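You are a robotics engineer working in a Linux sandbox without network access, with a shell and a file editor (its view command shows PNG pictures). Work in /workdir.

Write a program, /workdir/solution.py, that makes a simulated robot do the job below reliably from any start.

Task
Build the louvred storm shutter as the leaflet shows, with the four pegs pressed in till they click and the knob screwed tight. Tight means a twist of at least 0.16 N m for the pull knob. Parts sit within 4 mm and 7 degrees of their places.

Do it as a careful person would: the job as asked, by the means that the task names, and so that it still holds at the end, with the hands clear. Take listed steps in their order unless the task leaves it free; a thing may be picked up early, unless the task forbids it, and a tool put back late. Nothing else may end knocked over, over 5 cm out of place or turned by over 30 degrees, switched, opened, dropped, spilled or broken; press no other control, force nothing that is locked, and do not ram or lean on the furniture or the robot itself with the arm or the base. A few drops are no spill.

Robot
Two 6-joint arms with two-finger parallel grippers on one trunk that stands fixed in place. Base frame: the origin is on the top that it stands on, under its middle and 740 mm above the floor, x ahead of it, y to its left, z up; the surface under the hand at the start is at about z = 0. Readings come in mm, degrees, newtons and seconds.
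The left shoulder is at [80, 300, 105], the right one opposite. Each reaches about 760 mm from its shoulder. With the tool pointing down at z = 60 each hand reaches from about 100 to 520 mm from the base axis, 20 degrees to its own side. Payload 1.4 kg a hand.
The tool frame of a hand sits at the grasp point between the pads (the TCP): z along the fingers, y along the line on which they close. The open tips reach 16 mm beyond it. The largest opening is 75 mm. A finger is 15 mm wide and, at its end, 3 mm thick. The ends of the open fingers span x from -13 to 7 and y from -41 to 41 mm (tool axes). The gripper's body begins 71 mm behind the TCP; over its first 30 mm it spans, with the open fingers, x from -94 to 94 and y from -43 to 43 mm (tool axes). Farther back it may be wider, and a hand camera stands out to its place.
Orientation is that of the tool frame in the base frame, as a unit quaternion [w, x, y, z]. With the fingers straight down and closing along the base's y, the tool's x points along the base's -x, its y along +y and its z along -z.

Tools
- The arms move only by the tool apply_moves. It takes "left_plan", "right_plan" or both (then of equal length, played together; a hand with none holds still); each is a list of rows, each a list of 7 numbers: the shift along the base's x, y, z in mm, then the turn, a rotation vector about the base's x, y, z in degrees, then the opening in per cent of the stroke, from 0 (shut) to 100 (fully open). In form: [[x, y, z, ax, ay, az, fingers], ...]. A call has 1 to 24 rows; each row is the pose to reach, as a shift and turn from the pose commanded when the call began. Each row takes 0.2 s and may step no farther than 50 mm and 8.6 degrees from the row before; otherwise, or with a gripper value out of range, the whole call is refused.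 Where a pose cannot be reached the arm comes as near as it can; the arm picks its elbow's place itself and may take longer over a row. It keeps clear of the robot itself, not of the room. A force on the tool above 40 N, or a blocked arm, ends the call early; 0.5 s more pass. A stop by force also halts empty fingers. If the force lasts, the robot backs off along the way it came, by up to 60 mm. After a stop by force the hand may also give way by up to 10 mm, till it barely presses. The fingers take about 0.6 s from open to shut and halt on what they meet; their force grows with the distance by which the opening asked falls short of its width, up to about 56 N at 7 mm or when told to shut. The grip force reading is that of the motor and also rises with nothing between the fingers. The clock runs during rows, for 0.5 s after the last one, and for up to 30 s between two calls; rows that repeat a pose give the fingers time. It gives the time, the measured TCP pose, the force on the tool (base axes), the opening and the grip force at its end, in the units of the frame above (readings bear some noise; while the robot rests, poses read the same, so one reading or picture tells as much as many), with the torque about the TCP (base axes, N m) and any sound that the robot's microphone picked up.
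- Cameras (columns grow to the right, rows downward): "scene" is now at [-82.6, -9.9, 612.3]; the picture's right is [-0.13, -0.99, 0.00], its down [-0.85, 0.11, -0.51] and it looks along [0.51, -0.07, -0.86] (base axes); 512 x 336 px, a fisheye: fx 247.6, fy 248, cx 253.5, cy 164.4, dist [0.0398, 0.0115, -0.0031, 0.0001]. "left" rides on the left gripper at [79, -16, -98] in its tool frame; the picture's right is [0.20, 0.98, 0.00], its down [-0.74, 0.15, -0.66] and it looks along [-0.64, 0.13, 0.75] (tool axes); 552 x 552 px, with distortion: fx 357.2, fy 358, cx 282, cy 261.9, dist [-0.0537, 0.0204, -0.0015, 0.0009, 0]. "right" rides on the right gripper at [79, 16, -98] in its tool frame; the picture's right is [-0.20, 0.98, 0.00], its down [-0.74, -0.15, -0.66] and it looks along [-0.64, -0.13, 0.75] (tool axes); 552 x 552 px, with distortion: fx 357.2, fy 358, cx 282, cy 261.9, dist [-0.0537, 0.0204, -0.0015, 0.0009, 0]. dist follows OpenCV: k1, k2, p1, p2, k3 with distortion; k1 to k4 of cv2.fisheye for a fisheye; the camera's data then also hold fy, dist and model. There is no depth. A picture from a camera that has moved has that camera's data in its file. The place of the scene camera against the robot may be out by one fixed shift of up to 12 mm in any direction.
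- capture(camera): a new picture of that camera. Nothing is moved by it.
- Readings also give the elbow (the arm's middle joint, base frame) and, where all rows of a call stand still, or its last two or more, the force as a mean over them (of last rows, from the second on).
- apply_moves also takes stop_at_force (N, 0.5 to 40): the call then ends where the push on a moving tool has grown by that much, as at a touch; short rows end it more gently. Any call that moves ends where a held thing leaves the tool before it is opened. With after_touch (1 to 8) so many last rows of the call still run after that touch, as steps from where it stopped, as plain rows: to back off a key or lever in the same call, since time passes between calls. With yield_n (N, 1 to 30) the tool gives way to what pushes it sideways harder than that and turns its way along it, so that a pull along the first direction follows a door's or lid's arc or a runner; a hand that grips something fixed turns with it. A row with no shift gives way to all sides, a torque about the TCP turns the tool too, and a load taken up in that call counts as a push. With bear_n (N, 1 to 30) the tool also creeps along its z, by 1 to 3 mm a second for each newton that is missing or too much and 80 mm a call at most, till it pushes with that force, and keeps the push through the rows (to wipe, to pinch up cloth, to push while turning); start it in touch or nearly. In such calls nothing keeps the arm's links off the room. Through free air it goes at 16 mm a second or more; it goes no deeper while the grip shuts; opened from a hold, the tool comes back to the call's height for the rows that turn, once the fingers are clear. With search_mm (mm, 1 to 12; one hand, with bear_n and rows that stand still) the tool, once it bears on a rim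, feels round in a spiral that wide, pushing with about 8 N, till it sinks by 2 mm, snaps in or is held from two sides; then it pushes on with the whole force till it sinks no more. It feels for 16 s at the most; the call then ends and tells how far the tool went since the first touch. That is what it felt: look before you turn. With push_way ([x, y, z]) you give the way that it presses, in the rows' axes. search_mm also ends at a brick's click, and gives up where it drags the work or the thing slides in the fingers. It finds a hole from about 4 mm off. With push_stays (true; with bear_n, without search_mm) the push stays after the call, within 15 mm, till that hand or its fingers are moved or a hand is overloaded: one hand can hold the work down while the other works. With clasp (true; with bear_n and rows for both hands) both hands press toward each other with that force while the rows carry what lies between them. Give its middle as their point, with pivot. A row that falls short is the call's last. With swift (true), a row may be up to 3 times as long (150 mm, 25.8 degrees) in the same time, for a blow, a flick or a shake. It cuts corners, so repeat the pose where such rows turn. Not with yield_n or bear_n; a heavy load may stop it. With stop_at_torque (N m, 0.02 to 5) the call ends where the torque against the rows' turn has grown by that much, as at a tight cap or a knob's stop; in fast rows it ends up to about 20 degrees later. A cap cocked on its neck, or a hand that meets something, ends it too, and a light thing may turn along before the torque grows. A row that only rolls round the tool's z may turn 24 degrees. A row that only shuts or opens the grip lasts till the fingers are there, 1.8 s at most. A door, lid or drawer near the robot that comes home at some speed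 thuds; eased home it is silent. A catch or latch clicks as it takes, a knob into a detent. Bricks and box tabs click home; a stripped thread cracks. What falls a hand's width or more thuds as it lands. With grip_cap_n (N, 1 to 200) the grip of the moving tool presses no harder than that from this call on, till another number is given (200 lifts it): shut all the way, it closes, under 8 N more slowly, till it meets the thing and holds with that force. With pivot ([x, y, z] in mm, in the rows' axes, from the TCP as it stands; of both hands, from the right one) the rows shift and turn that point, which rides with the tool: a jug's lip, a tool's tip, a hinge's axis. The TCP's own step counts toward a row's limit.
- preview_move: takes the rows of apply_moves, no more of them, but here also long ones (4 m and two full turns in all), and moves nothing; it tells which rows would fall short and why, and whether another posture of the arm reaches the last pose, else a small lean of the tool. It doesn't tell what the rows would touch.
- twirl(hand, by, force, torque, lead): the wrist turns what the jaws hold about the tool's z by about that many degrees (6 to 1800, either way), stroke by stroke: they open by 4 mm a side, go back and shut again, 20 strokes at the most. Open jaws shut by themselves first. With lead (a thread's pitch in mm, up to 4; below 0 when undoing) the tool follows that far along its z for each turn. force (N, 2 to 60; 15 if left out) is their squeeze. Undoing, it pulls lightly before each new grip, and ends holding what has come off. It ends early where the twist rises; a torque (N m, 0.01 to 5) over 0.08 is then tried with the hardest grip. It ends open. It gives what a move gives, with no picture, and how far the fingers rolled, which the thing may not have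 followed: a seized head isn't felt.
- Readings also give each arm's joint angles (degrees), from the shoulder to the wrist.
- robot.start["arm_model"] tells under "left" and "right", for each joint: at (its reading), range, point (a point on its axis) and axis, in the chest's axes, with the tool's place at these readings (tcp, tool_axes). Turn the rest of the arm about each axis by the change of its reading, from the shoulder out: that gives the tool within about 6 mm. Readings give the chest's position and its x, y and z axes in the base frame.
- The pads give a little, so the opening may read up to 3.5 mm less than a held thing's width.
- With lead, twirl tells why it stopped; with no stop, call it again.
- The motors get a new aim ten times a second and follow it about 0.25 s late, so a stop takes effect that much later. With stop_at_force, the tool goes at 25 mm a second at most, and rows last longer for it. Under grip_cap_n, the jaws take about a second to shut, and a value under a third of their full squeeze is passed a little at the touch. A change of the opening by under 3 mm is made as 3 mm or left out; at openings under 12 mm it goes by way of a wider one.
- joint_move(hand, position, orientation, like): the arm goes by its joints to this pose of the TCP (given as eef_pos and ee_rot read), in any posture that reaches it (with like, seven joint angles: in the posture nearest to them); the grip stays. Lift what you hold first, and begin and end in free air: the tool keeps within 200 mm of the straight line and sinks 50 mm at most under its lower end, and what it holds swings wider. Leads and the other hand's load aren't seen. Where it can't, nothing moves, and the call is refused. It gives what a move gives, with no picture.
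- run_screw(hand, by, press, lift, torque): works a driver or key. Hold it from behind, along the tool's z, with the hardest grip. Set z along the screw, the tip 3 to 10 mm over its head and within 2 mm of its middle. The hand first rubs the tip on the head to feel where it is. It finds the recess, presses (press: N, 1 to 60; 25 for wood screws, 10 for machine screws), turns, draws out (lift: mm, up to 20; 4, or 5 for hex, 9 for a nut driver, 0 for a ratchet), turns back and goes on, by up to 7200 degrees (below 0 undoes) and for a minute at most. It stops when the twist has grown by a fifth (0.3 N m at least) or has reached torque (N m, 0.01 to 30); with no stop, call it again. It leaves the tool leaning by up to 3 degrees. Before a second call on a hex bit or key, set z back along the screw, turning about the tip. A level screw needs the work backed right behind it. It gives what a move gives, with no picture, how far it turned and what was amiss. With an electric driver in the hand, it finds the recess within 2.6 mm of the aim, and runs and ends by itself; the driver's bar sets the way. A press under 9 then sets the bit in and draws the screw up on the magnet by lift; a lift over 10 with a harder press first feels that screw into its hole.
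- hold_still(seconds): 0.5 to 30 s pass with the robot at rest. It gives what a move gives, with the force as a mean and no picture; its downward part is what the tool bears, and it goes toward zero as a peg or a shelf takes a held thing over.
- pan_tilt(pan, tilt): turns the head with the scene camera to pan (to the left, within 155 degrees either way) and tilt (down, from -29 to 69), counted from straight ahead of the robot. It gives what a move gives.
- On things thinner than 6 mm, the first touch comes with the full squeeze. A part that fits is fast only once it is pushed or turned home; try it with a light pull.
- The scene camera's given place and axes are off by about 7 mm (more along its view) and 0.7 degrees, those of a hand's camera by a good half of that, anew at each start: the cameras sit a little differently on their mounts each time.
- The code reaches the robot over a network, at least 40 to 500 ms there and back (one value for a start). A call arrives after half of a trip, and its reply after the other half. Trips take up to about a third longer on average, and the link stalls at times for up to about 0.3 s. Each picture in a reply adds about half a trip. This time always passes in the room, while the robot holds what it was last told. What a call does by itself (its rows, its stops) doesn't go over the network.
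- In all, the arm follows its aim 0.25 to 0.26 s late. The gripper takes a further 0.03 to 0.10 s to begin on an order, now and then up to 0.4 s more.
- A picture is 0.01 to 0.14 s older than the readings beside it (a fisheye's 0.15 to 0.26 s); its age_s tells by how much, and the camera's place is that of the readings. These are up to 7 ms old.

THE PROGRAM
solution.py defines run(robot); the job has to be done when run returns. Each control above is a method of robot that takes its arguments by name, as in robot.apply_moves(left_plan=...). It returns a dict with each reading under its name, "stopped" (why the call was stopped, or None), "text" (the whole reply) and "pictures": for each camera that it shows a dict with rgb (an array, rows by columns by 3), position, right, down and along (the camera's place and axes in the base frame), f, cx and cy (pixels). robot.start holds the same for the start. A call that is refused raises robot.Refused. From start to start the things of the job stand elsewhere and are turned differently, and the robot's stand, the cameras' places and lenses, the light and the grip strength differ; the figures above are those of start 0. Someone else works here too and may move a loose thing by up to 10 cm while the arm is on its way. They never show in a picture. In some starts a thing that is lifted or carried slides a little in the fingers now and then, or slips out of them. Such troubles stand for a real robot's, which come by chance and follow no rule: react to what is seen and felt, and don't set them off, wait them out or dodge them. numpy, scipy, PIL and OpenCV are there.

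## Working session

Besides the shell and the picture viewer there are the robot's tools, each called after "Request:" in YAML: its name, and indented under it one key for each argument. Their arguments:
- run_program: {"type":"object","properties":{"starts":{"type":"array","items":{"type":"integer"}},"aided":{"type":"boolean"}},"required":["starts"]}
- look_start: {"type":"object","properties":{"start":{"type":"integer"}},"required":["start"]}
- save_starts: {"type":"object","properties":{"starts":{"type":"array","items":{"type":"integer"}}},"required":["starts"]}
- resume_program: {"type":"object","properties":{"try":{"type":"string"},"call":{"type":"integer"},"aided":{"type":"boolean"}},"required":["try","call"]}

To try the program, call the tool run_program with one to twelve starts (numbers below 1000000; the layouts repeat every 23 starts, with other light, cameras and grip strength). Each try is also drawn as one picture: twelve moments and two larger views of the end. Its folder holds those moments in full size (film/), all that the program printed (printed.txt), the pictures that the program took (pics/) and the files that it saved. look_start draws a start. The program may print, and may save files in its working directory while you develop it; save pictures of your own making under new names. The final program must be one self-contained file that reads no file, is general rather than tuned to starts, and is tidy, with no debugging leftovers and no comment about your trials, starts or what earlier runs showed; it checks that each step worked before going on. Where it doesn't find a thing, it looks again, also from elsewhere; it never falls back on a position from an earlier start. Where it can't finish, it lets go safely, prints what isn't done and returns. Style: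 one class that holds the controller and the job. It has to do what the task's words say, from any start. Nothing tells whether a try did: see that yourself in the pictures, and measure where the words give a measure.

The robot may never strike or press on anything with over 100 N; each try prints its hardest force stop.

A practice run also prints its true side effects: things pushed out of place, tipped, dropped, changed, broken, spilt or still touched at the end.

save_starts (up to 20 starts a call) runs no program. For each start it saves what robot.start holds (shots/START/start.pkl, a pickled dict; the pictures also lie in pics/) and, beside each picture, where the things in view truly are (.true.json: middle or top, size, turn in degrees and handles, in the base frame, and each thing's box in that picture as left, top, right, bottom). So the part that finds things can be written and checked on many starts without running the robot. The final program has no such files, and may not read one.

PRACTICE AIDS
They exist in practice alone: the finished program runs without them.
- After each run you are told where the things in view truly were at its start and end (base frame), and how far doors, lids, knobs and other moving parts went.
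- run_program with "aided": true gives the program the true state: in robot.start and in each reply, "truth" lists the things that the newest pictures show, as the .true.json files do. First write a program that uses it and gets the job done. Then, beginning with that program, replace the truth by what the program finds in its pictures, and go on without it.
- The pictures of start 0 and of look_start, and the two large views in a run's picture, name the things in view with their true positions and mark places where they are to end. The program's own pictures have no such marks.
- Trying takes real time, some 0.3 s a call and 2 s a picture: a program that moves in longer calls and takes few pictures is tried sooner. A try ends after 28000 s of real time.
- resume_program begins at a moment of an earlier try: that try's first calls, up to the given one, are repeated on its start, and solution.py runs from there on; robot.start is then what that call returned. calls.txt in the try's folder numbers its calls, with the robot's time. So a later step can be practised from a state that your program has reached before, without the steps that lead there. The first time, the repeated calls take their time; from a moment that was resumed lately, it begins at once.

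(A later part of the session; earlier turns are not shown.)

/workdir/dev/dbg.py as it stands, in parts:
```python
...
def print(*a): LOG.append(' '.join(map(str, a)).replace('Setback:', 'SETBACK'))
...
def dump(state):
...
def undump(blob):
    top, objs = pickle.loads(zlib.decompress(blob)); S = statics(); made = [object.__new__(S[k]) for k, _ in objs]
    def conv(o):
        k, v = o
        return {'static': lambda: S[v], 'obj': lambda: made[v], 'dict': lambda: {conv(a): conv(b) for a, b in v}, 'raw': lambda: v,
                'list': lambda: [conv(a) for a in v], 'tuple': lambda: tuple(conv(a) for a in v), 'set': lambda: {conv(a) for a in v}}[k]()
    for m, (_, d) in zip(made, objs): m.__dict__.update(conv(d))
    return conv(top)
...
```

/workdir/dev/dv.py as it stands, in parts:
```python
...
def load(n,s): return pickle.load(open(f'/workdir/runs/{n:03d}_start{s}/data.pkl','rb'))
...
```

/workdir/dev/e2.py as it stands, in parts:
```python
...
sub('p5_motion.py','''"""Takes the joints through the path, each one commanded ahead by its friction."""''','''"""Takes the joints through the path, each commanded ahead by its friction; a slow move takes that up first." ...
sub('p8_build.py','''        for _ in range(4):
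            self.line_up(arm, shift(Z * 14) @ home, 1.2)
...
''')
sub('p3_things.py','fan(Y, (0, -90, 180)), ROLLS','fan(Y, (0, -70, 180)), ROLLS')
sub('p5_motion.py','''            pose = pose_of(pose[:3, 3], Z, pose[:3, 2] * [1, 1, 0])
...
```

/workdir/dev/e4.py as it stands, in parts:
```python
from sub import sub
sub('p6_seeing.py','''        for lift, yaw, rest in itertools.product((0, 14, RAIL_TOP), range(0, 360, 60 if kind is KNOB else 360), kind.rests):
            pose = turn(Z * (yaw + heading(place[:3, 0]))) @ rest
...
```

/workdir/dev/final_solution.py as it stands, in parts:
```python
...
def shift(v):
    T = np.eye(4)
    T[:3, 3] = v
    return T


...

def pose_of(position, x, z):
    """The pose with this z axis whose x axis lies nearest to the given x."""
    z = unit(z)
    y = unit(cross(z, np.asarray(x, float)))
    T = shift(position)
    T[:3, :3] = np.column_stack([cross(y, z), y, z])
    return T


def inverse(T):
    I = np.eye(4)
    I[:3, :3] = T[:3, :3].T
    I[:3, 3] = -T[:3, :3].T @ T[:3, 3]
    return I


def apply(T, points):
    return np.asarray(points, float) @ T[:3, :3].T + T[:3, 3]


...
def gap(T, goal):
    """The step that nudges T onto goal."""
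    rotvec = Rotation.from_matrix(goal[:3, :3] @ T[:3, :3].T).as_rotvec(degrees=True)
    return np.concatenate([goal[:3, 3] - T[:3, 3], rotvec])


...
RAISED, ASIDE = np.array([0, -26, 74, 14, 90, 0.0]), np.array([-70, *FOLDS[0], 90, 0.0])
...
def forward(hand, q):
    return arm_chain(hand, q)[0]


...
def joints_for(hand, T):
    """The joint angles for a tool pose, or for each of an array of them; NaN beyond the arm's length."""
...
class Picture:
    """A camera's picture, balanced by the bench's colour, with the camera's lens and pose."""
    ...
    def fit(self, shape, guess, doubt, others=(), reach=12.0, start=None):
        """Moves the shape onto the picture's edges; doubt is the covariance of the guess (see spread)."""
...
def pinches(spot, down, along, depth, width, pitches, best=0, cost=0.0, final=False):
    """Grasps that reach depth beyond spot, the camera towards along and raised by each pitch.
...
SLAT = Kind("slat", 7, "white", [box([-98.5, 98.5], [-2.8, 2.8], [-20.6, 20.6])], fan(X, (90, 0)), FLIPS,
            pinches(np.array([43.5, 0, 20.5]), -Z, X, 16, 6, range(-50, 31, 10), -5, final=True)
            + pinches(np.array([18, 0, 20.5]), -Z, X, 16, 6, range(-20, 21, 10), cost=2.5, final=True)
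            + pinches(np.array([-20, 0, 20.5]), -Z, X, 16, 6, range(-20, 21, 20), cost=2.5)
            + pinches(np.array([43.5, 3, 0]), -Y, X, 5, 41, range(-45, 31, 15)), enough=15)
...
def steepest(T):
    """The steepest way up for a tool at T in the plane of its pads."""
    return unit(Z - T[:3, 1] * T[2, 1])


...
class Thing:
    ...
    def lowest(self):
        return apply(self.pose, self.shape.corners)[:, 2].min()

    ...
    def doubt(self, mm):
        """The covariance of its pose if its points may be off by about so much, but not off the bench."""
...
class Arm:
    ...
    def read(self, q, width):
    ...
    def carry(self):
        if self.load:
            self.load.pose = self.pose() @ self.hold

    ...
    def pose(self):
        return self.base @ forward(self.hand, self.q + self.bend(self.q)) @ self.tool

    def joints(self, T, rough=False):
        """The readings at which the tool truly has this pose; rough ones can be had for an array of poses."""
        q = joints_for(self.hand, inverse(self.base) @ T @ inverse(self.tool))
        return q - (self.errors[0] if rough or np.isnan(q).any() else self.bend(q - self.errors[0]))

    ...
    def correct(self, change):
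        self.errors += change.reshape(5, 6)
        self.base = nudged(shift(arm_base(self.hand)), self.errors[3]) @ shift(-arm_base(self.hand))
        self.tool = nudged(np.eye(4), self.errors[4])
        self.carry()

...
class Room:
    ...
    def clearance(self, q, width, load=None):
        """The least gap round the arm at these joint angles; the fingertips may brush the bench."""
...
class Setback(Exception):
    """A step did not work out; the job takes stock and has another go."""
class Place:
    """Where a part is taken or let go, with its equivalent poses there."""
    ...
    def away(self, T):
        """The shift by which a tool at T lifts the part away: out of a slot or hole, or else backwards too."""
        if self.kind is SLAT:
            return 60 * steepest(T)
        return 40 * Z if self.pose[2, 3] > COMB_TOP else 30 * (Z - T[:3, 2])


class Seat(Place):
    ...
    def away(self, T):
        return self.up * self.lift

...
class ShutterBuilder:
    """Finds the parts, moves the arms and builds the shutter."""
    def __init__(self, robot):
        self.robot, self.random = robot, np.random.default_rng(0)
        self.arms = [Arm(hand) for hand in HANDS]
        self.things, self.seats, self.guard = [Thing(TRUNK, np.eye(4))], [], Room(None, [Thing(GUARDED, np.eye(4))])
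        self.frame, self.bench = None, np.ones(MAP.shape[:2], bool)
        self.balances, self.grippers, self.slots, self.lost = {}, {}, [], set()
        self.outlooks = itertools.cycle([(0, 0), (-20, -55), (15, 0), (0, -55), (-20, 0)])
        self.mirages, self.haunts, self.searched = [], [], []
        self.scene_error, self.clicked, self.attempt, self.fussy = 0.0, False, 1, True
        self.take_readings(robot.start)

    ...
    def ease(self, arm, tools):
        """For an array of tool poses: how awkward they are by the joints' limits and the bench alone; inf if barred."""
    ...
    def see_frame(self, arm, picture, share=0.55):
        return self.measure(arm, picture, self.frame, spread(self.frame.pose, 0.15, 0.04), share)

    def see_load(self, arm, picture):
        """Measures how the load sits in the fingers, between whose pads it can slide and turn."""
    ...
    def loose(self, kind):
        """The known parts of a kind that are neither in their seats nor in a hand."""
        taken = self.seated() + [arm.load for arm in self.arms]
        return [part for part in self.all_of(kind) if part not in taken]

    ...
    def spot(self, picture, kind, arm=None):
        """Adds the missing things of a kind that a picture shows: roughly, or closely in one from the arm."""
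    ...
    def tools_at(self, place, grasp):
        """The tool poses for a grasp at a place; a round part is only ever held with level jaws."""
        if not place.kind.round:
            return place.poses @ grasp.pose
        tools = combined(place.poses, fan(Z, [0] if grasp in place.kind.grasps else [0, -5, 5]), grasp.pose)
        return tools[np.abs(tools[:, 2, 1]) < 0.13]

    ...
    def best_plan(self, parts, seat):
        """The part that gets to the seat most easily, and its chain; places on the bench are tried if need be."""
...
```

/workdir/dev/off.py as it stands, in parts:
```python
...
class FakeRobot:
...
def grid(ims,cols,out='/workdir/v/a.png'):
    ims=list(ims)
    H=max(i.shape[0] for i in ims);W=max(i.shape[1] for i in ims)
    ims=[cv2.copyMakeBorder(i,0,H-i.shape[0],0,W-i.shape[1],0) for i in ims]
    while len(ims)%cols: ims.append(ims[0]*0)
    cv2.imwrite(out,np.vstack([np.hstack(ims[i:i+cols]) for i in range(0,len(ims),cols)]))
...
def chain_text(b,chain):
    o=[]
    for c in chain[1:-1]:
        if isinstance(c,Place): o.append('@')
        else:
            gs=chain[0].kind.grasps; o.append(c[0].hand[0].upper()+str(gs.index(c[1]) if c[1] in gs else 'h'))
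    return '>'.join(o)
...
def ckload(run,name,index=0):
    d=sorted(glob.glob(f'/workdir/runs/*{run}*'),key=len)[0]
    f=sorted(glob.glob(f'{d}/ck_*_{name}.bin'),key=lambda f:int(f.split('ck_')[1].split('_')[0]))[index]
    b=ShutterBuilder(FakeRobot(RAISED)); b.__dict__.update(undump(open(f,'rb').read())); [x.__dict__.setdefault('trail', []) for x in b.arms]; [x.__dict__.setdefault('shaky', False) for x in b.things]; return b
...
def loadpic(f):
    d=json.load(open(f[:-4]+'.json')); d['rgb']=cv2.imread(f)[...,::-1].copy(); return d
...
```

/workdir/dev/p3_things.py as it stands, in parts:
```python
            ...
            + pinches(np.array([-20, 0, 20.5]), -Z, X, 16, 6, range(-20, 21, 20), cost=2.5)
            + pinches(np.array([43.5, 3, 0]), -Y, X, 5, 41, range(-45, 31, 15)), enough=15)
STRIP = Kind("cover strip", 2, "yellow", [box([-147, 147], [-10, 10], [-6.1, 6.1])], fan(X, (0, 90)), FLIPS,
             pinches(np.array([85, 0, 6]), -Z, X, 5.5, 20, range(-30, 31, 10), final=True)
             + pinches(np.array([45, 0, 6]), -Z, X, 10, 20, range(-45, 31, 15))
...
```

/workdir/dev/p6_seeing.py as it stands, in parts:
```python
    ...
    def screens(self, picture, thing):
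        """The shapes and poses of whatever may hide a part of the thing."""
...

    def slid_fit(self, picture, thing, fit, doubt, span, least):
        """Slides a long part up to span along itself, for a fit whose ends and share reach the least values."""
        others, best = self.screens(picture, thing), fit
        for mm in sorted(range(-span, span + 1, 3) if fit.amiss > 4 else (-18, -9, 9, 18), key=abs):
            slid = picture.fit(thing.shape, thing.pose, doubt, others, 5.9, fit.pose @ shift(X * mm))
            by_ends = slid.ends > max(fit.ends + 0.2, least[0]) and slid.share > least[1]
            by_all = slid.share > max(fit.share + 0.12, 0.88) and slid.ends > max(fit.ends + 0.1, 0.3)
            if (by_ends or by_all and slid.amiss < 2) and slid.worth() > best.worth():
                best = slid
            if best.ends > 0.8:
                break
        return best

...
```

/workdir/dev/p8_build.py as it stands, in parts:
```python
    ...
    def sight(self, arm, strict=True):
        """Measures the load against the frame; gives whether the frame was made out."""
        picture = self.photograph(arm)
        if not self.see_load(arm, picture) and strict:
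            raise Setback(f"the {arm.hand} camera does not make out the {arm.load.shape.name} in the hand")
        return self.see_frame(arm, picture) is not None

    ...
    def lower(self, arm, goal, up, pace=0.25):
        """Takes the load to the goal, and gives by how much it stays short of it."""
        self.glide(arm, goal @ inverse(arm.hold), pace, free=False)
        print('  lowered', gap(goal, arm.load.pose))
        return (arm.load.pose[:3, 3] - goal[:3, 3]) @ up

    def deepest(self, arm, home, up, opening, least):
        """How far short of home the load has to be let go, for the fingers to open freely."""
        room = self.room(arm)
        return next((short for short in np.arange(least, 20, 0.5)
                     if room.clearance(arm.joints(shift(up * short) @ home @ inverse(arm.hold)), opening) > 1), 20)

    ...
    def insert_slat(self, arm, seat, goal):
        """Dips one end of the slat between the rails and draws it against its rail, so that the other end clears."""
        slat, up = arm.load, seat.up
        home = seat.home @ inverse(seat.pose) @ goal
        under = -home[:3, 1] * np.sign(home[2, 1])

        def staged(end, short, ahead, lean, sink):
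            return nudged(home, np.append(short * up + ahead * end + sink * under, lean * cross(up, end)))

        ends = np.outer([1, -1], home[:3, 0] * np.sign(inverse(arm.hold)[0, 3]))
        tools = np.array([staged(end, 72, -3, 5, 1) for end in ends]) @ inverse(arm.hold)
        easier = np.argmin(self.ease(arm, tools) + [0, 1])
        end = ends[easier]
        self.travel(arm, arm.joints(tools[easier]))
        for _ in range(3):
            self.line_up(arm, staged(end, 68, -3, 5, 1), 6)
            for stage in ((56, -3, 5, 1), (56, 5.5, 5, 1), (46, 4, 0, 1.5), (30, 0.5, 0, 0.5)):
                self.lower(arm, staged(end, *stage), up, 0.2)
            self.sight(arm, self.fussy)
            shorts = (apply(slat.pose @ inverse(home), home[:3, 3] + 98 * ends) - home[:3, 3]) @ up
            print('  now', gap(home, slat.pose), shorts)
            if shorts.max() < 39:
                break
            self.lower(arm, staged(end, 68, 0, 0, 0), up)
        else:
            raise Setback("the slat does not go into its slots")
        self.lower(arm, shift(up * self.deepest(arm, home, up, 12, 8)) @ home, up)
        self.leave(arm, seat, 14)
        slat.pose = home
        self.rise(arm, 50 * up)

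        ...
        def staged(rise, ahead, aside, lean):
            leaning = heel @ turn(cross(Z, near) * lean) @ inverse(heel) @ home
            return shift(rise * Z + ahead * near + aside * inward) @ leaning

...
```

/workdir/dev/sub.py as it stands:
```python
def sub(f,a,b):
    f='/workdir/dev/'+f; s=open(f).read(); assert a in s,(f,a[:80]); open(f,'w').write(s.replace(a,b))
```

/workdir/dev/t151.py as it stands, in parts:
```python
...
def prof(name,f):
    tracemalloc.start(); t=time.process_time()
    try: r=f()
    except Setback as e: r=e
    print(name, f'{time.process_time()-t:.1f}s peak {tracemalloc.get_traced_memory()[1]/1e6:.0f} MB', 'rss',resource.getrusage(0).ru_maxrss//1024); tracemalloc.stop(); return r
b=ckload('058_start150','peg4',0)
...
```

```bash
cd /workdir/dev; grep -n "slat 4" -A22 ../runs/060_start164/log.txt | cut -c1-150; cat > t164.py <<'E'
exec(open('off.py').read())
b=ckload('060_start164','slat4',0); arm=b.arms[1]
st=pickle.load(open('/workdir/runs/060_start164/store.pkl','rb')); e=[e for e in st if e['hand']=='right'][-1]
def campose(d): return pose_of(d['position'],d['right'],d['along'])
M=inverse(forward('right',e['q']))@campose(e['data'])
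def pic(n,w):
    d=loadpic(f'/workdir/runs/059_start164/pics/{n:03d}_right.png'); arm.read(joints_for('right',campose(d)@inverse(M)),w)
    p=Picture(d,arm.pose()@arm.mount,b.balances['right']); p.fits=[]; return p
ims=[]
om=b.measure
def measure(a,p,t,doubt,*aa,**k):
    g=t.pose.copy(); f=om(a,p,t,doubt,*aa,**k)
    print('  ',t.shape.name,'NO' if not f else f'n{f.count} {f.share:.2f}/{f.ends:.2f} amiss {f.amiss}',gap(g,t.pose).round(1),t.pose[:3,3]); 
    if f: p.fits.append(f)
    return f
b.measure=measure
def show(p,n):
    im=np.clip(p.rgb[..., ::-1]*1.2,0,255).astype(np.uint8).copy()
    for f in p.fits:
        for x,g in zip(f.marks[0],f.marks[2]): cv2.circle(im,tuple(np.round(np.clip(x,-999,999)*8).astype(int).tolist()),10,(0,255,0) if g else (0,0,255),-1,cv2.LINE_AA,3)
    im=im[::-1,::-1].copy(); cv2.putText(im,str(n),(5,24),0,.9,(0,255,255),2); ims.append(cv2.resize(im,None,fx=.8,fy=.8,interpolation=cv2.INTER_AREA))
part=min(b.loose(SLAT),key=lambda s:s.pose[1,3]); print(part.pose[:3,3])
for n,mm in ((187,3),(189,1)):
    p=pic(n,24); print(n,arm.pose()[:3,3],arm.pose()[:3,2]); b.measure(arm,p,part,part.doubt(mm)); show(p,n)
p=pic(197,5); print(197,arm.pose()[:3,3],arm.pose()[:3,2])
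T=shift(-60*steepest(arm.pose()))@arm.pose()
arm.load=part; arm.hold=inverse(T)@part.pose; arm.hold=max(arm.hold@SLAT.turns,key=lambda H:np.trace(H[:3,:3]@SLAT.grasps[4].pose[:3,:3])); arm.hold[1,3]=0; arm.carry()
print('tool in slat',inverse(arm.hold)[:3,3]); b.see_load(arm,p); show(p,197)
for n in (202,208,210,212,218):
    p=pic(n,5); print(n,arm.pose()[:3,3],arm.pose()[:3,2]); b.see_load(arm,p); b.see_frame(arm,p); print('   tool in slat',inverse(arm.hold)[:3,3],'to home',part.pose[:3,3]-b.seats[3].home[:3,3]); show(p,n)
grid(ims,4)
E
python t164.py
```

```text
82:slat 4 t298 call141
83-  look_at [363. 119.  28.] slat
84-   #30 l frame NO n0 0.00/0.0 x2 d [0. 0. 0. 0. 0. 0.] 0.0s
85-   #30 l slat ok n152 0.82/1.0 x1 d [ 0.5 -0.7 -0.3 -1.9 -0.6 -0.2] 0.0s
86-  plan @[364. 118.]>L5>R4>@[ 324. -253.] t303 0.2s
87-   #31 l slat ok n162 0.99/1.0 x1 d [ 0.9 -0.3  0.5  1.4  0.5  0.1] 0.1s
88-   #32 l slat ok n217 0.98/1.0 x1 d [-0.2  0.6  0.2  0.2  0.2 -0. ] 0.0s
89-   #33 l slat* ok n86 0.96/0.9 x1 d [0.1 0.1 0.2 0.1 0.2 0.1] 0.1s
90-  plan @[365. 118.]>Lh>R4>@[ 324. -253.] t329 0.1s
91-   #34 l slat* ok n87 0.98/0.9 x1 d [ 0.1 -0.   0.1 -0.6  0.1 -0.4] 0.0s
92-   #35 r slat ok n203 0.96/0.8 x1 d [-2.4 -0.8  0.8  0.5 -0.5 -0.4] 0.1s
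93-   #36 r slat ok n211 0.95/0.8 x1 d [-0.9  0.5  0.4 -0.1  0.1  0.2] 0.0s
94-   #37 r slat* ok n86 0.99/1.0 x1 d [-0.5  1.6  0.5  0.2  0.2 -0. ] 0.1s
95-  plan @[344. -36.]>Rh>@[ 324. -253.] t366 0.1s
96-   #38 r slat* ok n68 0.78/0.6 x5 d [ 0.5  0.5 -0.6 -0.3 -0.5 -0.5] 0.1s
97-   #38 r frame ok n418 0.92/0.9 x1 d [-0.8  0.7 -0.1  0.2  0.1 -0. ] 0.1s
98-  miss 5.8 [-1.86  3.02 -2.88  0.71  0.63  0.36]
99-  lowered [ 0.11 -1.44 -0.94 -0.11 -0.06 -0.3 ]
100-  lowered [ 2.48  0.52  1.3  -0.28 -0.8   0.27]
101-  lowered [ 2.26 -1.96  1.41  0.02 -0.7  -0.51]
102-  lowered [ 0.83 -0.7   0.76  0.14 -0.14 -0.42]
103-   #39 r slat* ok n56 0.82/0.7 x1 d [-0.4  0.5 -0.5 -0.   0.5  0.5] 0.0s
104-   #39 r frame ok n349 0.88/0.9 x1 d [ 0.2 -0.3  0.1 -0.  -0.1 -0. ] 0.1s
[363.29 119.07  28.47]
187 [324.15 112.67 105.32] [ 0.34  0.04 -0.94]
   slat n145 0.93/0.00 amiss 2 [-0.1  1.1  1.4 -0.5  0.   0.1] [363.16 120.13  29.86]
189 [332.64 117.32  71.95] [ 0.34  0.03 -0.94]
   slat n176 0.89/0.75 amiss 4 [ 0.  -0.8 -0.1 -0.1 -0.  -0.2] [363.18 119.36  29.76]
197 [330.07 116.91 112.38] [ 0.34  0.03 -0.94]
tool in slat [33.17 -0.07 22.6 ]
   slat n84 0.95/0.82 amiss 2 [-0.5  0.2 -1.7 -0.2  0.   0. ] [362.47 121.09  88.03]
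202 [ 304.15 -306.14   94.23] [ 0.4   0.59 -0.7 ]
   slat n66 0.75/0.64 amiss 4 [ 0.3  0.4 -0.5 -0.2 -0.4 -0.2] [ 338.63 -290.72   77.51]
   frame n447 0.96/0.95 amiss 16 [0. 0. 0. 0. 0. 0.] [ 323.81 -247.03   -0.  ]
   tool in slat [32.75  0.36 25.17] to home [ 14.89 -44.14  53.24]
208 [ 311.03 -283.14   72.68] [ 0.36  0.62 -0.7 ]
   slat n71 0.83/0.38 amiss 4 [-0.1  0.5 -0.5 -0.1 -0.7 -0.5] [ 344.14 -265.16   54.87]
   frame n341 0.83/0.78 amiss 56 [0. 0. 0. 0. 0. 0.] [ 323.81 -247.03   -0.  ]
   tool in slat [32.23  0.45 26.41] to home [ 21.06 -18.66  32.17]
210 [ 304.23 -307.41   94.79] [ 0.31  0.62 -0.72]
   slat n69 0.80/0.62 amiss 2 [ 0.3 -0.2 -0.  -0.1 -0.1 -0.5] [ 336.4  -289.66   74.78]
   frame n423 0.95/0.95 amiss 14 [0. 0. 0. 0. 0. 0.] [ 323.81 -247.03   -0.  ]
   tool in slat [32.33  0.51 26.55] to home [ 12.76 -42.84  50.8 ]
212 [ 306.27 -308.76   91.95] [ 0.37  0.6  -0.7 ]
   slat n70 0.82/0.62 amiss 2 [ 0.5 -0.1  0.  -0.1 -0.3 -0.3] [ 340.69 -292.47   73.85]
   frame n432 0.93/0.94 amiss 18 [0. 0. 0. 0. 0. 0.] [ 323.81 -247.03   -0.  ]
   tool in slat [32.6   0.52 26.73] to home [ 16.21 -45.01  49.44]
218 [ 307.73 -283.75   71.71] [ 0.3   0.63 -0.71]
   slat n62 0.74/0.38 amiss 4 [-0.3  0.2 -0.2 -0.  -0.2 -0.1] [ 339.81 -264.66   52.23]
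   frame n325 0.84/0.92 amiss 19 [0. 0. 0. 0. 0. 0.] [ 323.81 -247.03   -0.  ]
   tool in slat [32.17  0.55 27.17] to home [ 16.5  -18.27  29.08]
```

View /workdir/v/a.png

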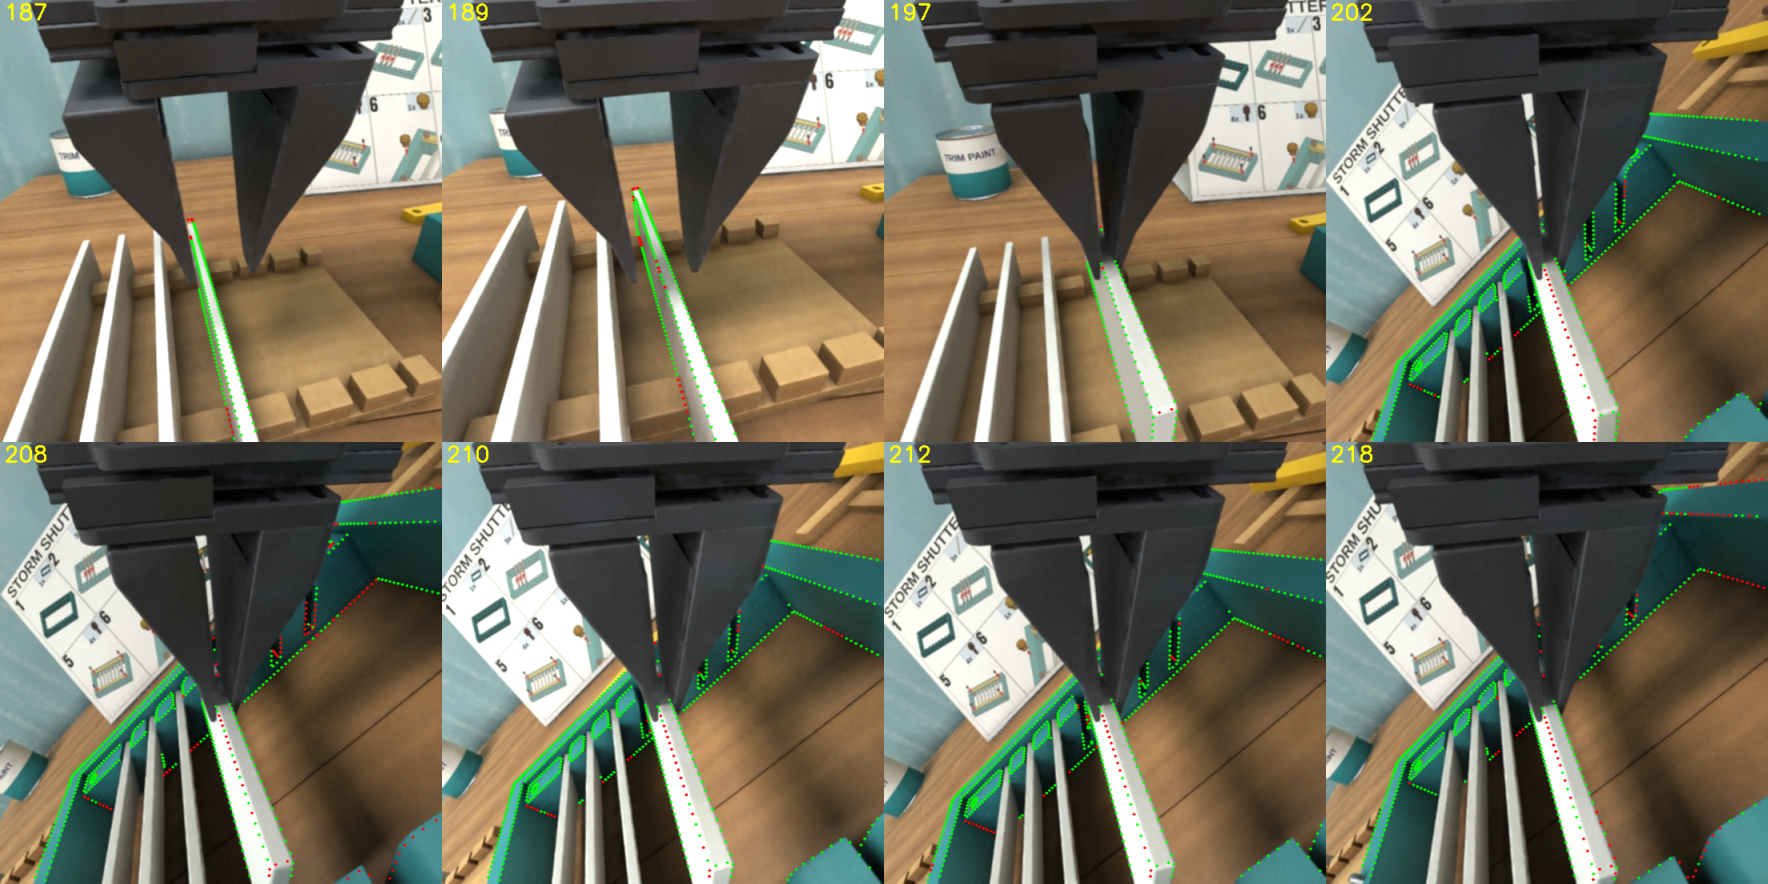

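```bash
cd /workdir/dev; cat > t164b.py <<'E'
src=open('t164.py').read()
exec(src[:src.index("p=pic(197,5)")])
p=pic(197,5); T=shift(-60*steepest(arm.pose()))@arm.pose()
arm.load=part; H=inverse(T)@part.pose; H=max(H@SLAT.turns,key=lambda H:np.trace(H[:3,:3]@SLAT.grasps[4].pose[:3,:3])); H[1,3]=0
b.measure=om
E0,D0=arm.errors.copy(),arm.doubt.copy()
for off in (-24,-20,-16,-14,-12,-10,-8,-6,-4,4,8,12,16,20):
    arm.errors,arm.doubt=E0.copy(),D0.copy(); arm.correct(np.zeros(30))
    arm.hold=H@shift(-X*off); o=[]; t=time.process_time()
    for n in (197,202,208,210,212,218):
        p=pic(n,5); ok=b.see_load(arm,p); o.append(f"{inverse(arm.hold)[0,3]:.0f}{'' if ok else '?'}")
        if n>197: b.see_frame(arm,p)
        if n in (208,218):
            home=b.seats[3].home; sh=(apply(part.pose,np.outer([98,-98],X))-home[:3,3])@b.seats[3].up; o.append(str(sh.round()))
    print(off,' '.join(o),f'{time.process_time()-t:.1f}s')
arm.load=None; b.things.remove(part)
for n in (225,229):
    p=pic(n,14); b.see_frame(arm,p); 
    if n==225: k=len(b.things); b.spot(p,SLAT,arm); print(len(b.things)-k); part=b.things[-1]
    else: b.measure(arm,p,part,part.doubt(3))
why(b,part,b.seats[3])
pickle.dump(dump({k:v for k,v in b.__dict__.items() if k not in ('robot','guard','grippers','outlooks','measure')}),open('s164.pkl','wb'))
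E
python t164b.py | tail -22
```

```text
   slat n176 0.89/0.75 amiss 4 [ 0.  -0.8 -0.1 -0.1 -0.  -0.2] [363.18 119.36  29.76]
-24 9 9 9 [31. 41.] 9 9 9 [32. 37.] 3.9s
-20 33 33 32 [32. 42.] 32 33 33 [33. 36.] 7.5s
-16 33 33 32 [32. 42.] 32 33 32 [33. 36.] 4.4s
-14 19 19 19 [31. 42.] 19 19 19 [31. 38.] 3.6s
-12 21 21 21 [31. 42.] 21 21 21 [32. 37.] 3.6s
-10 33 33 32 [32. 42.] 32 33 32 [33. 36.] 3.0s
-8 33 33 32 [32. 42.] 32 33 33 [33. 36.] 2.8s
-6 27 27 27 [31. 42.] 27 27 27 [32. 38.] 3.2s
-4 33 33 32 [32. 42.] 32 33 33 [33. 36.] 4.3s
4 33 33 32 [32. 42.] 32 33 33 [33. 36.] 2.8s
8 33 33 32 [32. 42.] 32 33 33 [33. 36.] 4.3s
12 33 34 32 [31. 42.] 32 33 32 [32. 36.] 4.1s
16 33 33 32 [31. 43.] 32 33 33 [32. 36.] 4.4s
20 33 33 32 [31. 42.] 32 33 32 [32. 36.] 3.2s
1
part [ 346.74 -258.61   29.03] x [ 0.93 -0.24  0.26] z [-0.22 -0.97 -0.09] sure True r [628, 290]
  near [('frame', [324.0, -247.0, -0.0], 1), ('?', [324.0, -247.0, -0.0], 1), ('?', [324.0, -247.0, -0.0], 1), ('cover strip', [534.0, -268.0, 6.0], -79), ('slat', [322.0, -146.0, 24.0], -179), ('slat', [323.0, -180.0, 25.0], -179), ('slat', [323.0, -214.0, 25.0], -179)]
   pick left 15:0.8/inf
   pick right 18:1.0/inf 19:0.6/inf 20:0.4/inf 21:0.4/inf 22:0.6/inf
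   seat left 
   seat right 0:1.7/inf 1:0.8/inf 2:0.6/inf 3:0.4/inf 4:0.5/1.1 5:0.6/1.7 6:0.9/inf 7:1.5/inf 9:0.4/0.7 10:0.4/1.0 11:0.6/1.6 12:0.9/inf 13:1.9/inf
```

```bash
cd /workdir/dev; cat > st1.py <<'E'
import glob,re,numpy as np
from collections import Counter
rows=[];fin=[];gr=Counter();slides=[]
for f in sorted(glob.glob('/workdir/runs/0[45]*/log.txt')):
    L=open(f).read().split('\n'); cur=''
    for i,l in enumerate(L):
        m=re.match(r'(slat|cover strip|peg|knob) ?(\d?) t',l)
        if m: cur=m[1]
        if cur!='slat': continue
        if l.startswith('  plan'):
            m=re.search(r'([LR])(\d+)>@\[[^@]*$',l)
            if m: g=int(m[2]); gr['43' if g<9 else '18' if g<14 else 'x']+=1
        m=re.match(r'   #(\d+) (\w) slat(\*?) ok n(\d+) (\S+)/(\S+) x\d+ d \[(.*)\]',l)
        if m:
            d=np.array(m[7].split(),float)
            if np.linalg.norm(d[:3])>8 and i>60: slides.append((f.split('/')[-2],l))
        if l.startswith('  now'):
            s=np.array(re.findall(r'\[(.*?)\]',l)[-1].split(),float); rows.append(s.max())
            if s.max()>36: print(f.split('/')[-2],i,l)
            if L[i+1].startswith('  lowered') and s.max()<39:
                d=np.array(re.findall(r'\[(.*?)\]',L[i+1])[0].split(),float); fin.append(np.r_[-0.643*d[1]+.766*d[2],d[4]])
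print(gr,len(rows),np.percentile(rows,[50,90,99])); fin=np.array(fin); print(np.percentile(fin,[0,1,50,99,100],axis=0))
print(len(slides))
for s in slides[-40:]: print(*s)
E
python st1.py | cut -c1-150 | tail -70
```

```text
041_start87 119   now [-16.41 -11.32  34.17   3.46   5.28  -1.6 ] [39.06 28.17]
041_start87 136   now [-15.77 -12.83  35.95   3.46   4.07  -2.36] [38.96 32.92]
041_start91 117   now [ -2.66 -24.5   36.4    1.39   1.3   -0.4 ] [44.9  42.35]
041_start91 134   now [ -2.65 -23.59  35.89   1.09   0.65  -0.27] [43.2 42.1]
041_start91 151   now [ -2.57 -22.82  34.97   1.25   0.65   0.28] [42.6  40.29]
041_start91 201   now [  1.49 -21.36  29.54   0.5   -0.61  -0.07] [35.48 37.25]
045_start101 120   now [ -4.06 -19.32  36.79   2.36   2.01  -0.11] [43.19 38.03]
045_start101 134   now [ -3.57 -18.24  36.2    2.48   2.43   0.06] [42.78 36.15]
045_start101 180   now [ -4.26 -20.35  36.65   2.47   2.26  -0.31] [43.86 38.47]
045_start101 227   now [ -5.13 -19.6   36.29   2.73   2.85  -0.76] [43.43 37.41]
048_start126 436   now [-1.74  1.65  1.57  0.49 -0.28 -0.15] [44.42 41.91]
052_start123 193   now [ -6.34 -15.8   37.67   2.83   2.38   0.03] [42.35 35.8 ]
052_start123 207   now [ -5.48 -16.8   37.54   2.58   2.52   0.11] [43.14 36.08]
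052_start123 221   now [ -5.34 -16.35  37.57   2.67   2.38   0.01] [42.58 36.09]
052_start123 238   now [ -6.38 -17.59  36.72   2.42   2.94  -0.02] [43.43 35.55]
052_start123 252   now [ -6.61 -16.68  36.6    2.33   2.75  -0.02] [42.52 35.13]
052_start123 266   now [ -6.92 -16.6   36.21   2.4    2.96   0.  ] [42.47 34.49]
052_start127 136   now [ -2.14 -23.93  38.2    1.72   1.56  -0.84] [45.79 43.49]
052_start127 150   now [ -2.21 -22.27  38.44   2.1    1.4   -1.34] [44.15 43.36]
052_start127 164   now [  3.52 -21.95  31.3    0.46  -1.72   0.04] [35.87 40.32]
Counter({'43': 632, '18': 32}) 429 [30.9    33.05   43.7396]
[[-2.895380e+00 -5.000000e+00]
 [-1.857205e+00 -5.780000e-01]
 [-5.496000e-02  2.000000e-02]
 [ 2.637142e+00  5.060000e-01]
 [ 3.067785e+01  6.850000e+00]]
36
041_start86    #26 l slat ok n77 1.00/1.0 x1 d [ 3.5 -7.5  5.   0.5  0.5 -0.9] 0.0s
041_start86    #26 l slat ok n102 0.89/0.8 x2 d [ 2.9 -7.6  3.  -0.8 -0.6 -0.9] 0.0s
041_start86    #33 l slat ok n164 0.99/0.9 x1 d [-7.6 15.4  4.8 -0.2 -1.2 -1.4] 0.0s
041_start86    #43 r slat ok n144 0.83/0.3 x40 d [-26.1  13.   12.3  -0.7   0.1   1.1] 0.5s
041_start86    #43 r slat ok n98 0.84/0.0 x6 d [ 21.5  11.7 -23.1  -0.2   0.4   1. ] 0.1s
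041_start86    #44 l slat ok n137 0.96/0.7 x46 d [40.3 17.7  3.1  2.9  1.5  0.2] 1.0s
041_start86    #49 l slat ok n211 0.92/0.4 x40 d [ -3.7  -0.1 -12.6  -0.2  -0.7  -0.4] 0.7s
041_start86    #51 l slat ok n99 0.71/0.1 x56 d [ 11.5  -1.1 -12.2  -0.4  -0.    0.8] 1.5s
041_start86    #54 l slat ok n92 0.65/0.0 x46 d [-4.1  3.7  8.1 -1.1 -0.5  0.2] 0.8s
041_start86    #61 l slat ok n157 0.71/0.4 x45 d [ 6.6 -4.3  3.9  0.1 -0.5 -2.9] 0.8s
041_start86    #62 l slat ok n140 0.65/0.3 x46 d [ 4.3 -8.   1.1 -0.5 -0.3 -0.4] 0.9s
041_start87    #28 r slat* ok n67 0.79/0.4 x5 d [ 8.5 -0.6  0.6  0.1 -0.2 -0.1] 0.2s
041_start87    #29 r slat* ok n72 0.75/0.5 x44 d [10.  -0.4  0.3 -0.2 -0.2 -0.2] 1.5s
041_start87    #44 r slat ok n86 0.81/1.0 x1 d [ 4.5  0.7 17.8  0.4 -0.   3. ] 0.0s
041_start87    #45 r slat ok n100 0.78/1.0 x7 d [ 2.7  0.3 -9.4  0.2  0.9 -0.2] 0.2s
041_start87    #47 r slat ok n100 0.79/0.9 x10 d [ 4.8  5.9 -6.8 -2.1  3.6 -3.3] 0.3s
041_start87    #49 r slat ok n120 1.00/1.0 x4 d [-3.2  1.6 14.3 -0.4  4.3 -0.4] 0.1s
041_start89    #82 r slat ok n156 0.77/0.6 x44 d [-10.1   0.3   6.8   1.2  -0.7  -0.7] 1.1s
041_start89    #83 r slat ok n141 0.73/0.6 x42 d [-13.8   0.9  12.2   0.    0.1  -0. ] 0.9s
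041_start91    #28 l slat ok n111 0.94/0.3 x40 d [  2.8  -3.5 -15.    0.2  -2.3   1.9] 0.7s
041_start91    #30 r slat ok n146 0.97/0.4 x5 d [ -1.7  -1.2 -13.6  -1.1  -2.2   2.3] 0.1s
041_start91    #56 l slat ok n42 1.00/1.0 x2 d [ -3.3 -17.5  -8.6  -0.5   0.6   1. ] 0.0s
041_start96    #34 r slat* ok n110 0.83/0.6 x1 d [ -0.9  11.4 -11.5   0.8   8.3   8.7] 0.1s
045_start102    #45 l slat ok n187 0.98/0.9 x1 d [-4.5 -1.5  6.7 -0.  -0.2 -0.2] 0.1s
045_start105    #46 l slat ok n119 1.00/0.0 x5 d [-0.   0.3  8.7  0.  -0.2 -0.1] 0.1s
045_start95    #33 r slat ok n182 0.97/0.8 x40 d [-10.1  -0.9  -0.4  -0.3  -0.    0.1] 1.2s
045_start95    #34 r slat* ok n85 0.98/0.8 x2 d [ 7.9  1.1 -1.6 -0.3 -0.  -0.1] 0.1s
045_start95    #74 l slat ok n158 0.96/0.8 x1 d [ 7.9  0.3 -3.3 -5.2 -1.5 -1.9] 0.0s
048_start112    #47 r slat ok n188 0.85/0.8 x44 d [ 9.2  0.4 -7.7  0.9 -0.5 -0.1] 1.8s
048_start114    #38 l slat* ok n104 0.87/0.9 x1 d [ -1.1 -16.7  -0.4  -1.9   0.3  -6.9] 0.1s
052_start123    #62 r slat ok n85 0.82/0.7 x44 d [-40.6  14.7  18.8   2.6  -0.4  -1.2] 1.4s
052_start128    #34 l slat ok n132 0.97/0.2 x5 d [-3.6  1.9  7.6 -0.1  0.3 -0.1] 0.2s
052_start128    #45 l slat ok n117 1.00/0.0 x5 d [-0.   1.9  8.9 -0.  -0.2 -0. ] 0.1s
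052_start149    #48 l slat ok n134 0.97/0.5 x5 d [-5.8  1.6  7.9  0.3  0.5 -0.1] 0.1s
058_start142    #26 r slat* ok n104 0.79/0.5 x56 d [ -0.4   0.8 -20.2   1.    5.5   0.7] 1.7s
058_start151    #57 l slat ok n121 1.00/0.0 x5 d [-0.   1.   8.3 -0.  -0.1  0. ] 0.1s
```

```bash
cd /workdir/dev; cat > t164c.py <<'E'
src=open('t164.py').read()
exec(src[:src.index("for n,mm in")])
b.measure=om; P0=part.pose.copy(); E0,D0=arm.errors.copy(),arm.doubt.copy()
for off in (-8,-6,-4,-2,0,2,4,6,8):
  for dz in (-1.5,0,1.5):
    arm.errors,arm.doubt=E0.copy(),D0.copy(); arm.correct(np.zeros(30)); part.pose=shift([off,0,dz])@P0; o=[]
    for n,mm in ((187,3),(189,1)):
        p=pic(n,24); f=b.measure(arm,p,part,part.doubt(mm)); o.append(f'{part.pose[0,3]-P0[0,3]:.1f} ({f.share:.2f}/{f.ends:.2f} am{f.amiss})')
    print(off,dz,*o)
E
python t164c.py
```

```text
[363.29 119.07  28.47]
-8 -1.5 -7.9 (0.97/0.25 am0) -7.8 (0.90/0.94 am1)
-8 0 -8.0 (0.97/0.25 am0) -7.8 (0.89/0.94 am1)
-8 1.5 -8.2 (0.96/0.38 am0) -8.1 (0.89/0.94 am1)
-6 -1.5 -6.2 (0.97/0.25 am0) -6.0 (0.91/0.88 am2)
-6 0 -6.4 (0.96/0.38 am0) -6.3 (0.91/0.94 am1)
-6 1.5 -6.7 (0.96/0.50 am0) -6.6 (0.90/0.88 am2)
-4 -1.5 -4.6 (0.97/0.25 am0) -4.5 (0.89/0.88 am2)
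-4 0 -4.8 (0.96/0.50 am0) -4.7 (0.90/0.88 am2)
-4 1.5 -5.1 (0.97/0.25 am0) -5.0 (0.90/0.88 am2)
-2 -1.5 -3.0 (0.97/0.25 am0) -2.9 (0.91/0.88 am2)
-2 0 -3.3 (0.97/0.25 am0) -3.2 (0.90/0.88 am2)
-2 1.5 -2.1 (0.94/0.00 am2) -2.1 (0.89/0.75 am4)
0 -1.5 -1.3 (0.97/0.25 am0) -1.3 (0.91/0.88 am2)
0 0 -0.1 (0.95/0.00 am2) -0.1 (0.88/0.75 am4)
0 1.5 -0.2 (0.93/0.00 am2) -0.1 (0.89/0.75 am4)
2 -1.5 1.8 (0.96/0.00 am2) 1.9 (0.89/0.75 am4)
2 0 1.8 (0.92/0.00 am2) 1.9 (0.88/0.69 am5)
2 1.5 1.8 (0.92/0.00 am2) 1.9 (0.86/0.62 am6)
4 -1.5 3.8 (0.92/0.00 am2) -5.4 (0.91/0.88 am2)
4 0 3.8 (0.92/0.00 am2) -6.2 (0.90/0.88 am2)
4 1.5 3.8 (0.92/0.00 am2) -6.9 (0.89/0.88 am2)
6 -1.5 5.8 (0.93/0.00 am2) -5.3 (0.91/0.88 am2)
6 0 5.8 (0.92/0.00 am2) -6.0 (0.90/0.88 am2)
6 1.5 5.8 (0.91/0.00 am2) -6.7 (0.91/0.88 am2)
8 -1.5 7.8 (0.91/0.00 am2) -5.2 (0.91/0.88 am2)
8 0 7.7 (0.91/0.00 am2) -6.0 (0.90/0.88 am2)
8 1.5 7.7 (0.90/0.00 am2) -6.5 (0.89/0.88 am2)
```

```bash
cd /workdir/dev; cat > t164d.py <<'E'
exec(open('off.py').read())
b=ShutterBuilder(FakeRobot(RAISED)); b.__dict__.update(undump(pickle.load(open('s164.pkl','rb'))))
part=b.things[-1]; print(part.pose, part.lowest()); print(apply(part.pose,SLAT.corners).round())
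place=Place(SLAT,part.pose)
for arm in b.arms:
  room=b.room(arm,[part])
  for x in (0,20,43.5,60,80):
    for op in (59,51):
      o=[]
      for pitch,g in zip(range(-45,31,15),pinches(np.array([x,3,0]),-Y,X,5,41,range(-45,31,15))):
        best=(-99,0)
        for T in b.tools_at(place,g):
            if b.ease(arm,T[None])[0]<np.inf:
                cs=[room.clearance(arm.joints(shift(a)@T,rough=True),op) for a in (0*Z,place.away(T),-55*T[:3,2])]
                best=max(best,(min(cs),round(T[0,3])))
        o.append(f'{pitch}:{best[0]:.0f}@{best[1]}')
      print(arm.hand,x,op,*o)
E
python t164d.py
```

```text
[[   0.93   -0.28   -0.22  346.74]
 [  -0.24   -0.02   -0.97 -258.61]
 [   0.26    0.96   -0.09   29.03]
 [   0.      0.      0.      1.  ]] -1.3610323186813318
[[ 260. -215.    2.]
 [ 251. -255.   -1.]
 [ 258. -215.    8.]
 [ 249. -255.    4.]
 [ 444. -262.   54.]
 [ 435. -302.   50.]
 [ 443. -262.   59.]
 [ 433. -302.   56.]]
left 0 59 -45:-99@0 -30:-99@0 -15:-99@0 0:-99@0 15:-99@0 30:-99@0
left 0 51 -45:-99@0 -30:-99@0 -15:-99@0 0:-99@0 15:-99@0 30:-99@0
left 20 59 -45:-99@0 -30:-99@0 -15:-99@0 0:-99@0 15:-99@0 30:-99@0
left 20 51 -45:-99@0 -30:-99@0 -15:-99@0 0:-99@0 15:-99@0 30:-99@0
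left 43.5 59 -45:-99@0 -30:-99@0 -15:-99@0 0:-99@0 15:-99@0 30:-99@0
left 43.5 51 -45:-99@0 -30:-99@0 -15:-99@0 0:-99@0 15:-99@0 30:-99@0
left 60 59 -45:-99@0 -30:-99@0 -15:-99@0 0:-99@0 15:-99@0 30:-99@0
left 60 51 -45:-99@0 -30:-99@0 -15:-99@0 0:-99@0 15:-99@0 30:-99@0
left 80 59 -45:-99@0 -30:-99@0 -15:-99@0 0:-99@0 15:-99@0 30:-99@0
left 80 51 -45:-99@0 -30:-99@0 -15:-99@0 0:-99@0 15:-99@0 30:-99@0
right 0 59 -45:-21@337 -30:-11@339 -15:-3@341 0:-3@343 15:-3@345 30:-2@347
right 0 51 -45:-21@337 -30:-11@339 -15:-0@341 0:0@343 15:-0@345 30:1@347
right 20 59 -45:-99@0 -30:-4@320 -15:-5@322 0:-3@324 15:-4@326 30:-5@329
right 20 51 -45:-99@0 -30:-5@320 -15:-5@322 0:-5@324 15:-3@326 30:-2@329
right 43.5 59 -45:-99@0 -30:-4@298 -15:-5@300 0:-4@302 15:-5@305 30:-5@307
right 43.5 51 -45:-99@0 -30:-5@298 -15:-5@300 0:-5@302 15:-5@305 30:-4@307
right 60 59 -45:-99@0 -30:-4@282 -15:-4@285 0:-4@287 15:-5@289 30:-5@291
right 60 51 -45:-99@0 -30:-5@282 -15:-4@285 0:-5@287 15:-5@289 30:-4@291
right 80 59 -45:-99@0 -30:-10@264 -15:-5@266 0:-4@268 15:-4@270 30:-4@273
right 80 51 -45:-99@0 -30:-9@264 -15:-4@266 0:-5@268 15:-5@270 30:-4@273
```

```bash
cd /workdir/dev; cat > e.py <<'E'
from sub import sub
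sub('p3_things.py','''            + pinches(np.array([43.5, 3, 0]), -Y, X, 5, 41, range(-45, 31, 15)), enough=15)''',
'''            + pinches(np.array([43.5, 3, 0]), -Y, X, 5, 41, range(-45, 31, 15))
            + pinches(np.array([0, 3, 0]), -Y, X, 5, 41, range(-30, 31, 20), cost=3)
            + pinches(np.array([-43.5, 3, 0]), -Y, X, 5, 41, range(-30, 31, 20), cost=3), enough=15)''')
sub('p6_seeing.py','''    def slid_fit(self, picture, thing, fit, doubt, span, least):
        """Slides a long part up to span along itself, for a fit whose ends and share reach the least values."""
        others, best = self.screens(picture, thing), fit
        for mm in sorted(range(-span, span + 1, 3) if fit.amiss > 4 else (-18, -9, 9, 18), key=abs):
''','''    def slid_fit(self, picture, thing, fit, doubt, span, least):
        """Slides a long part up to span along itself, for a fit whose ends and share reach the least values."""
        others, best = self.screens(picture, thing), fit
        short_slides = range(-24, 25, 3) if any(arm.load is thing for arm in self.arms) else (-18, -9, 9, 18)
        for mm in sorted(range(-span, span + 1, 3) if fit.amiss > 4 else short_slides, key=abs):
''')
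sub('p8_build.py','''        ends = np.outer([1, -1], home[:3, 0] * np.sign(inverse(arm.hold)[0, 3]))
''','''        def shorts(strict):
            self.sight(arm, strict)
            print('  now', gap(home, slat.pose), (apply(slat.pose @ inverse(home), home[:3, 3] + 98 * ends) - home[:3, 3]) @ up)
            return (apply(slat.pose @ inverse(home), home[:3, 3] + 98 * ends) - home[:3, 3]) @ up

        ends = np.outer([1, -1], home[:3, 0] * np.sign(inverse(arm.hold)[0, 3]))
''')
sub('p8_build.py','''            self.sight(arm, self.fussy)
            shorts = (apply(slat.pose @ inverse(home), home[:3, 3] + 98 * ends) - home[:3, 3]) @ up
            print('  now', gap(home, slat.pose), shorts)
            if shorts.max() < 39:
                break
            self.lower(arm, staged(end, 68, 0, 0, 0), up)
        else:
            raise Setback("the slat does not go into its slots")
        self.lower(arm, shift(up * self.deepest(arm, home, up, 12, 8)) @ home, up)
        self.leave''','''            heights = shorts(self.fussy)
            if heights.max() < 39:
                self.lower(arm, shift(up * self.deepest(arm, home, up, 12, 8)) @ home, up)
                heights = shorts(False)
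                if heights.max() < 25:
                    break
            if np.ptp(heights) > 5:  # the high end lies on its rail, so it reaches farther than it seemed to
                arm.hold = inverse(arm.pose()) @ shift(4 * ends[heights.argmax()]) @ slat.pose
            self.lower(arm, staged(end, 68, 0, 0, 0), up)
        else:
            raise Setback("the slat does not go into its slots")
        self.leave''')
E
python e.py; python t164b.py | tail -21; cat > t164e.py <<'E'
exec(open('off.py').read())
b=ShutterBuilder(FakeRobot(RAISED)); b.__dict__.update(undump(pickle.load(open('s164.pkl','rb'))))
part=b.things[-1]; t=time.time(); p,c=b.best_plan([part],b.seats[3]); print(chain_text(b,c),time.time()-t)
E
python t164e.py; grep -h "lowered" ../runs/058_start14*/log.txt | head -0; python - <<'E'
import glob,re,numpy as np
o=[]
for f in glob.glob('/workdir/runs/058*/log.txt'): pass
E
```

```text
-24 33 33 32 [32. 42.] 32 33 32 [31. 42.] 4.9s
-20 33 33 32 [32. 42.] 32 33 33 [33. 36.] 5.4s
-16 33 33 32 [32. 42.] 32 33 32 [33. 36.] 4.2s
-14 33 33 32 [32. 42.] 32 33 32 [33. 36.] 4.7s
-12 33 33 32 [32. 42.] 32 33 33 [33. 36.] 4.3s
-10 33 33 32 [32. 42.] 32 33 32 [31. 41.] 6.0s
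-8 33 33 32 [32. 42.] 32 33 33 [33. 36.] 3.5s
-6 33 33 32 [32. 43.] 32 33 32 [33. 36.] 3.5s
-4 33 33 32 [32. 42.] 32 33 32 [33. 36.] 3.8s
4 33 33 33 [32. 42.] 32 33 33 [33. 36.] 4.2s
8 33 33 32 [32. 42.] 32 33 33 [33. 36.] 3.9s
12 33 33 32 [31. 43.] 32 33 33 [32. 37.] 5.5s
16 33 33 32 [31. 43.] 32 33 32 [32. 36.] 3.6s
20 33 33 32 [31. 42.] 32 33 32 [32. 36.] 4.1s
1
part [ 346.72 -258.6    29.05] x [ 0.93 -0.24  0.26] z [-0.22 -0.97 -0.09] sure True r [628, 290]
  near [('frame', [324.0, -247.0, -0.0], 1), ('?', [324.0, -247.0, -0.0], 1), ('?', [324.0, -247.0, -0.0], 1), ('cover strip', [534.0, -268.0, 6.0], -79), ('slat', [322.0, -146.0, 24.0], -179), ('slat', [323.0, -180.0, 25.0], -179), ('slat', [323.0, -214.0, 25.0], -179)]
   pick left 15:0.8/inf
   pick right 18:1.0/inf 19:0.6/inf 20:0.4/inf 21:0.4/inf 22:0.6/inf 23:0.7/inf 24:0.4/inf 25:0.4/inf 26:0.8/9.9 27:0.5/0.8 28:0.3/0.7 29:0.4/1.2 30:1.3/inf
   seat left 
   seat right 0:1.7/inf 1:0.8/inf 2:0.6/inf 3:0.4/inf 4:0.5/1.1 5:0.6/1.7 6:0.9/inf 7:1.5/inf 9:0.4/0.7 10:0.4/1.0 11:0.6/1.6 12:0.9/inf 13:1.9/inf
R28>L5>R4 1.793626070022583
```

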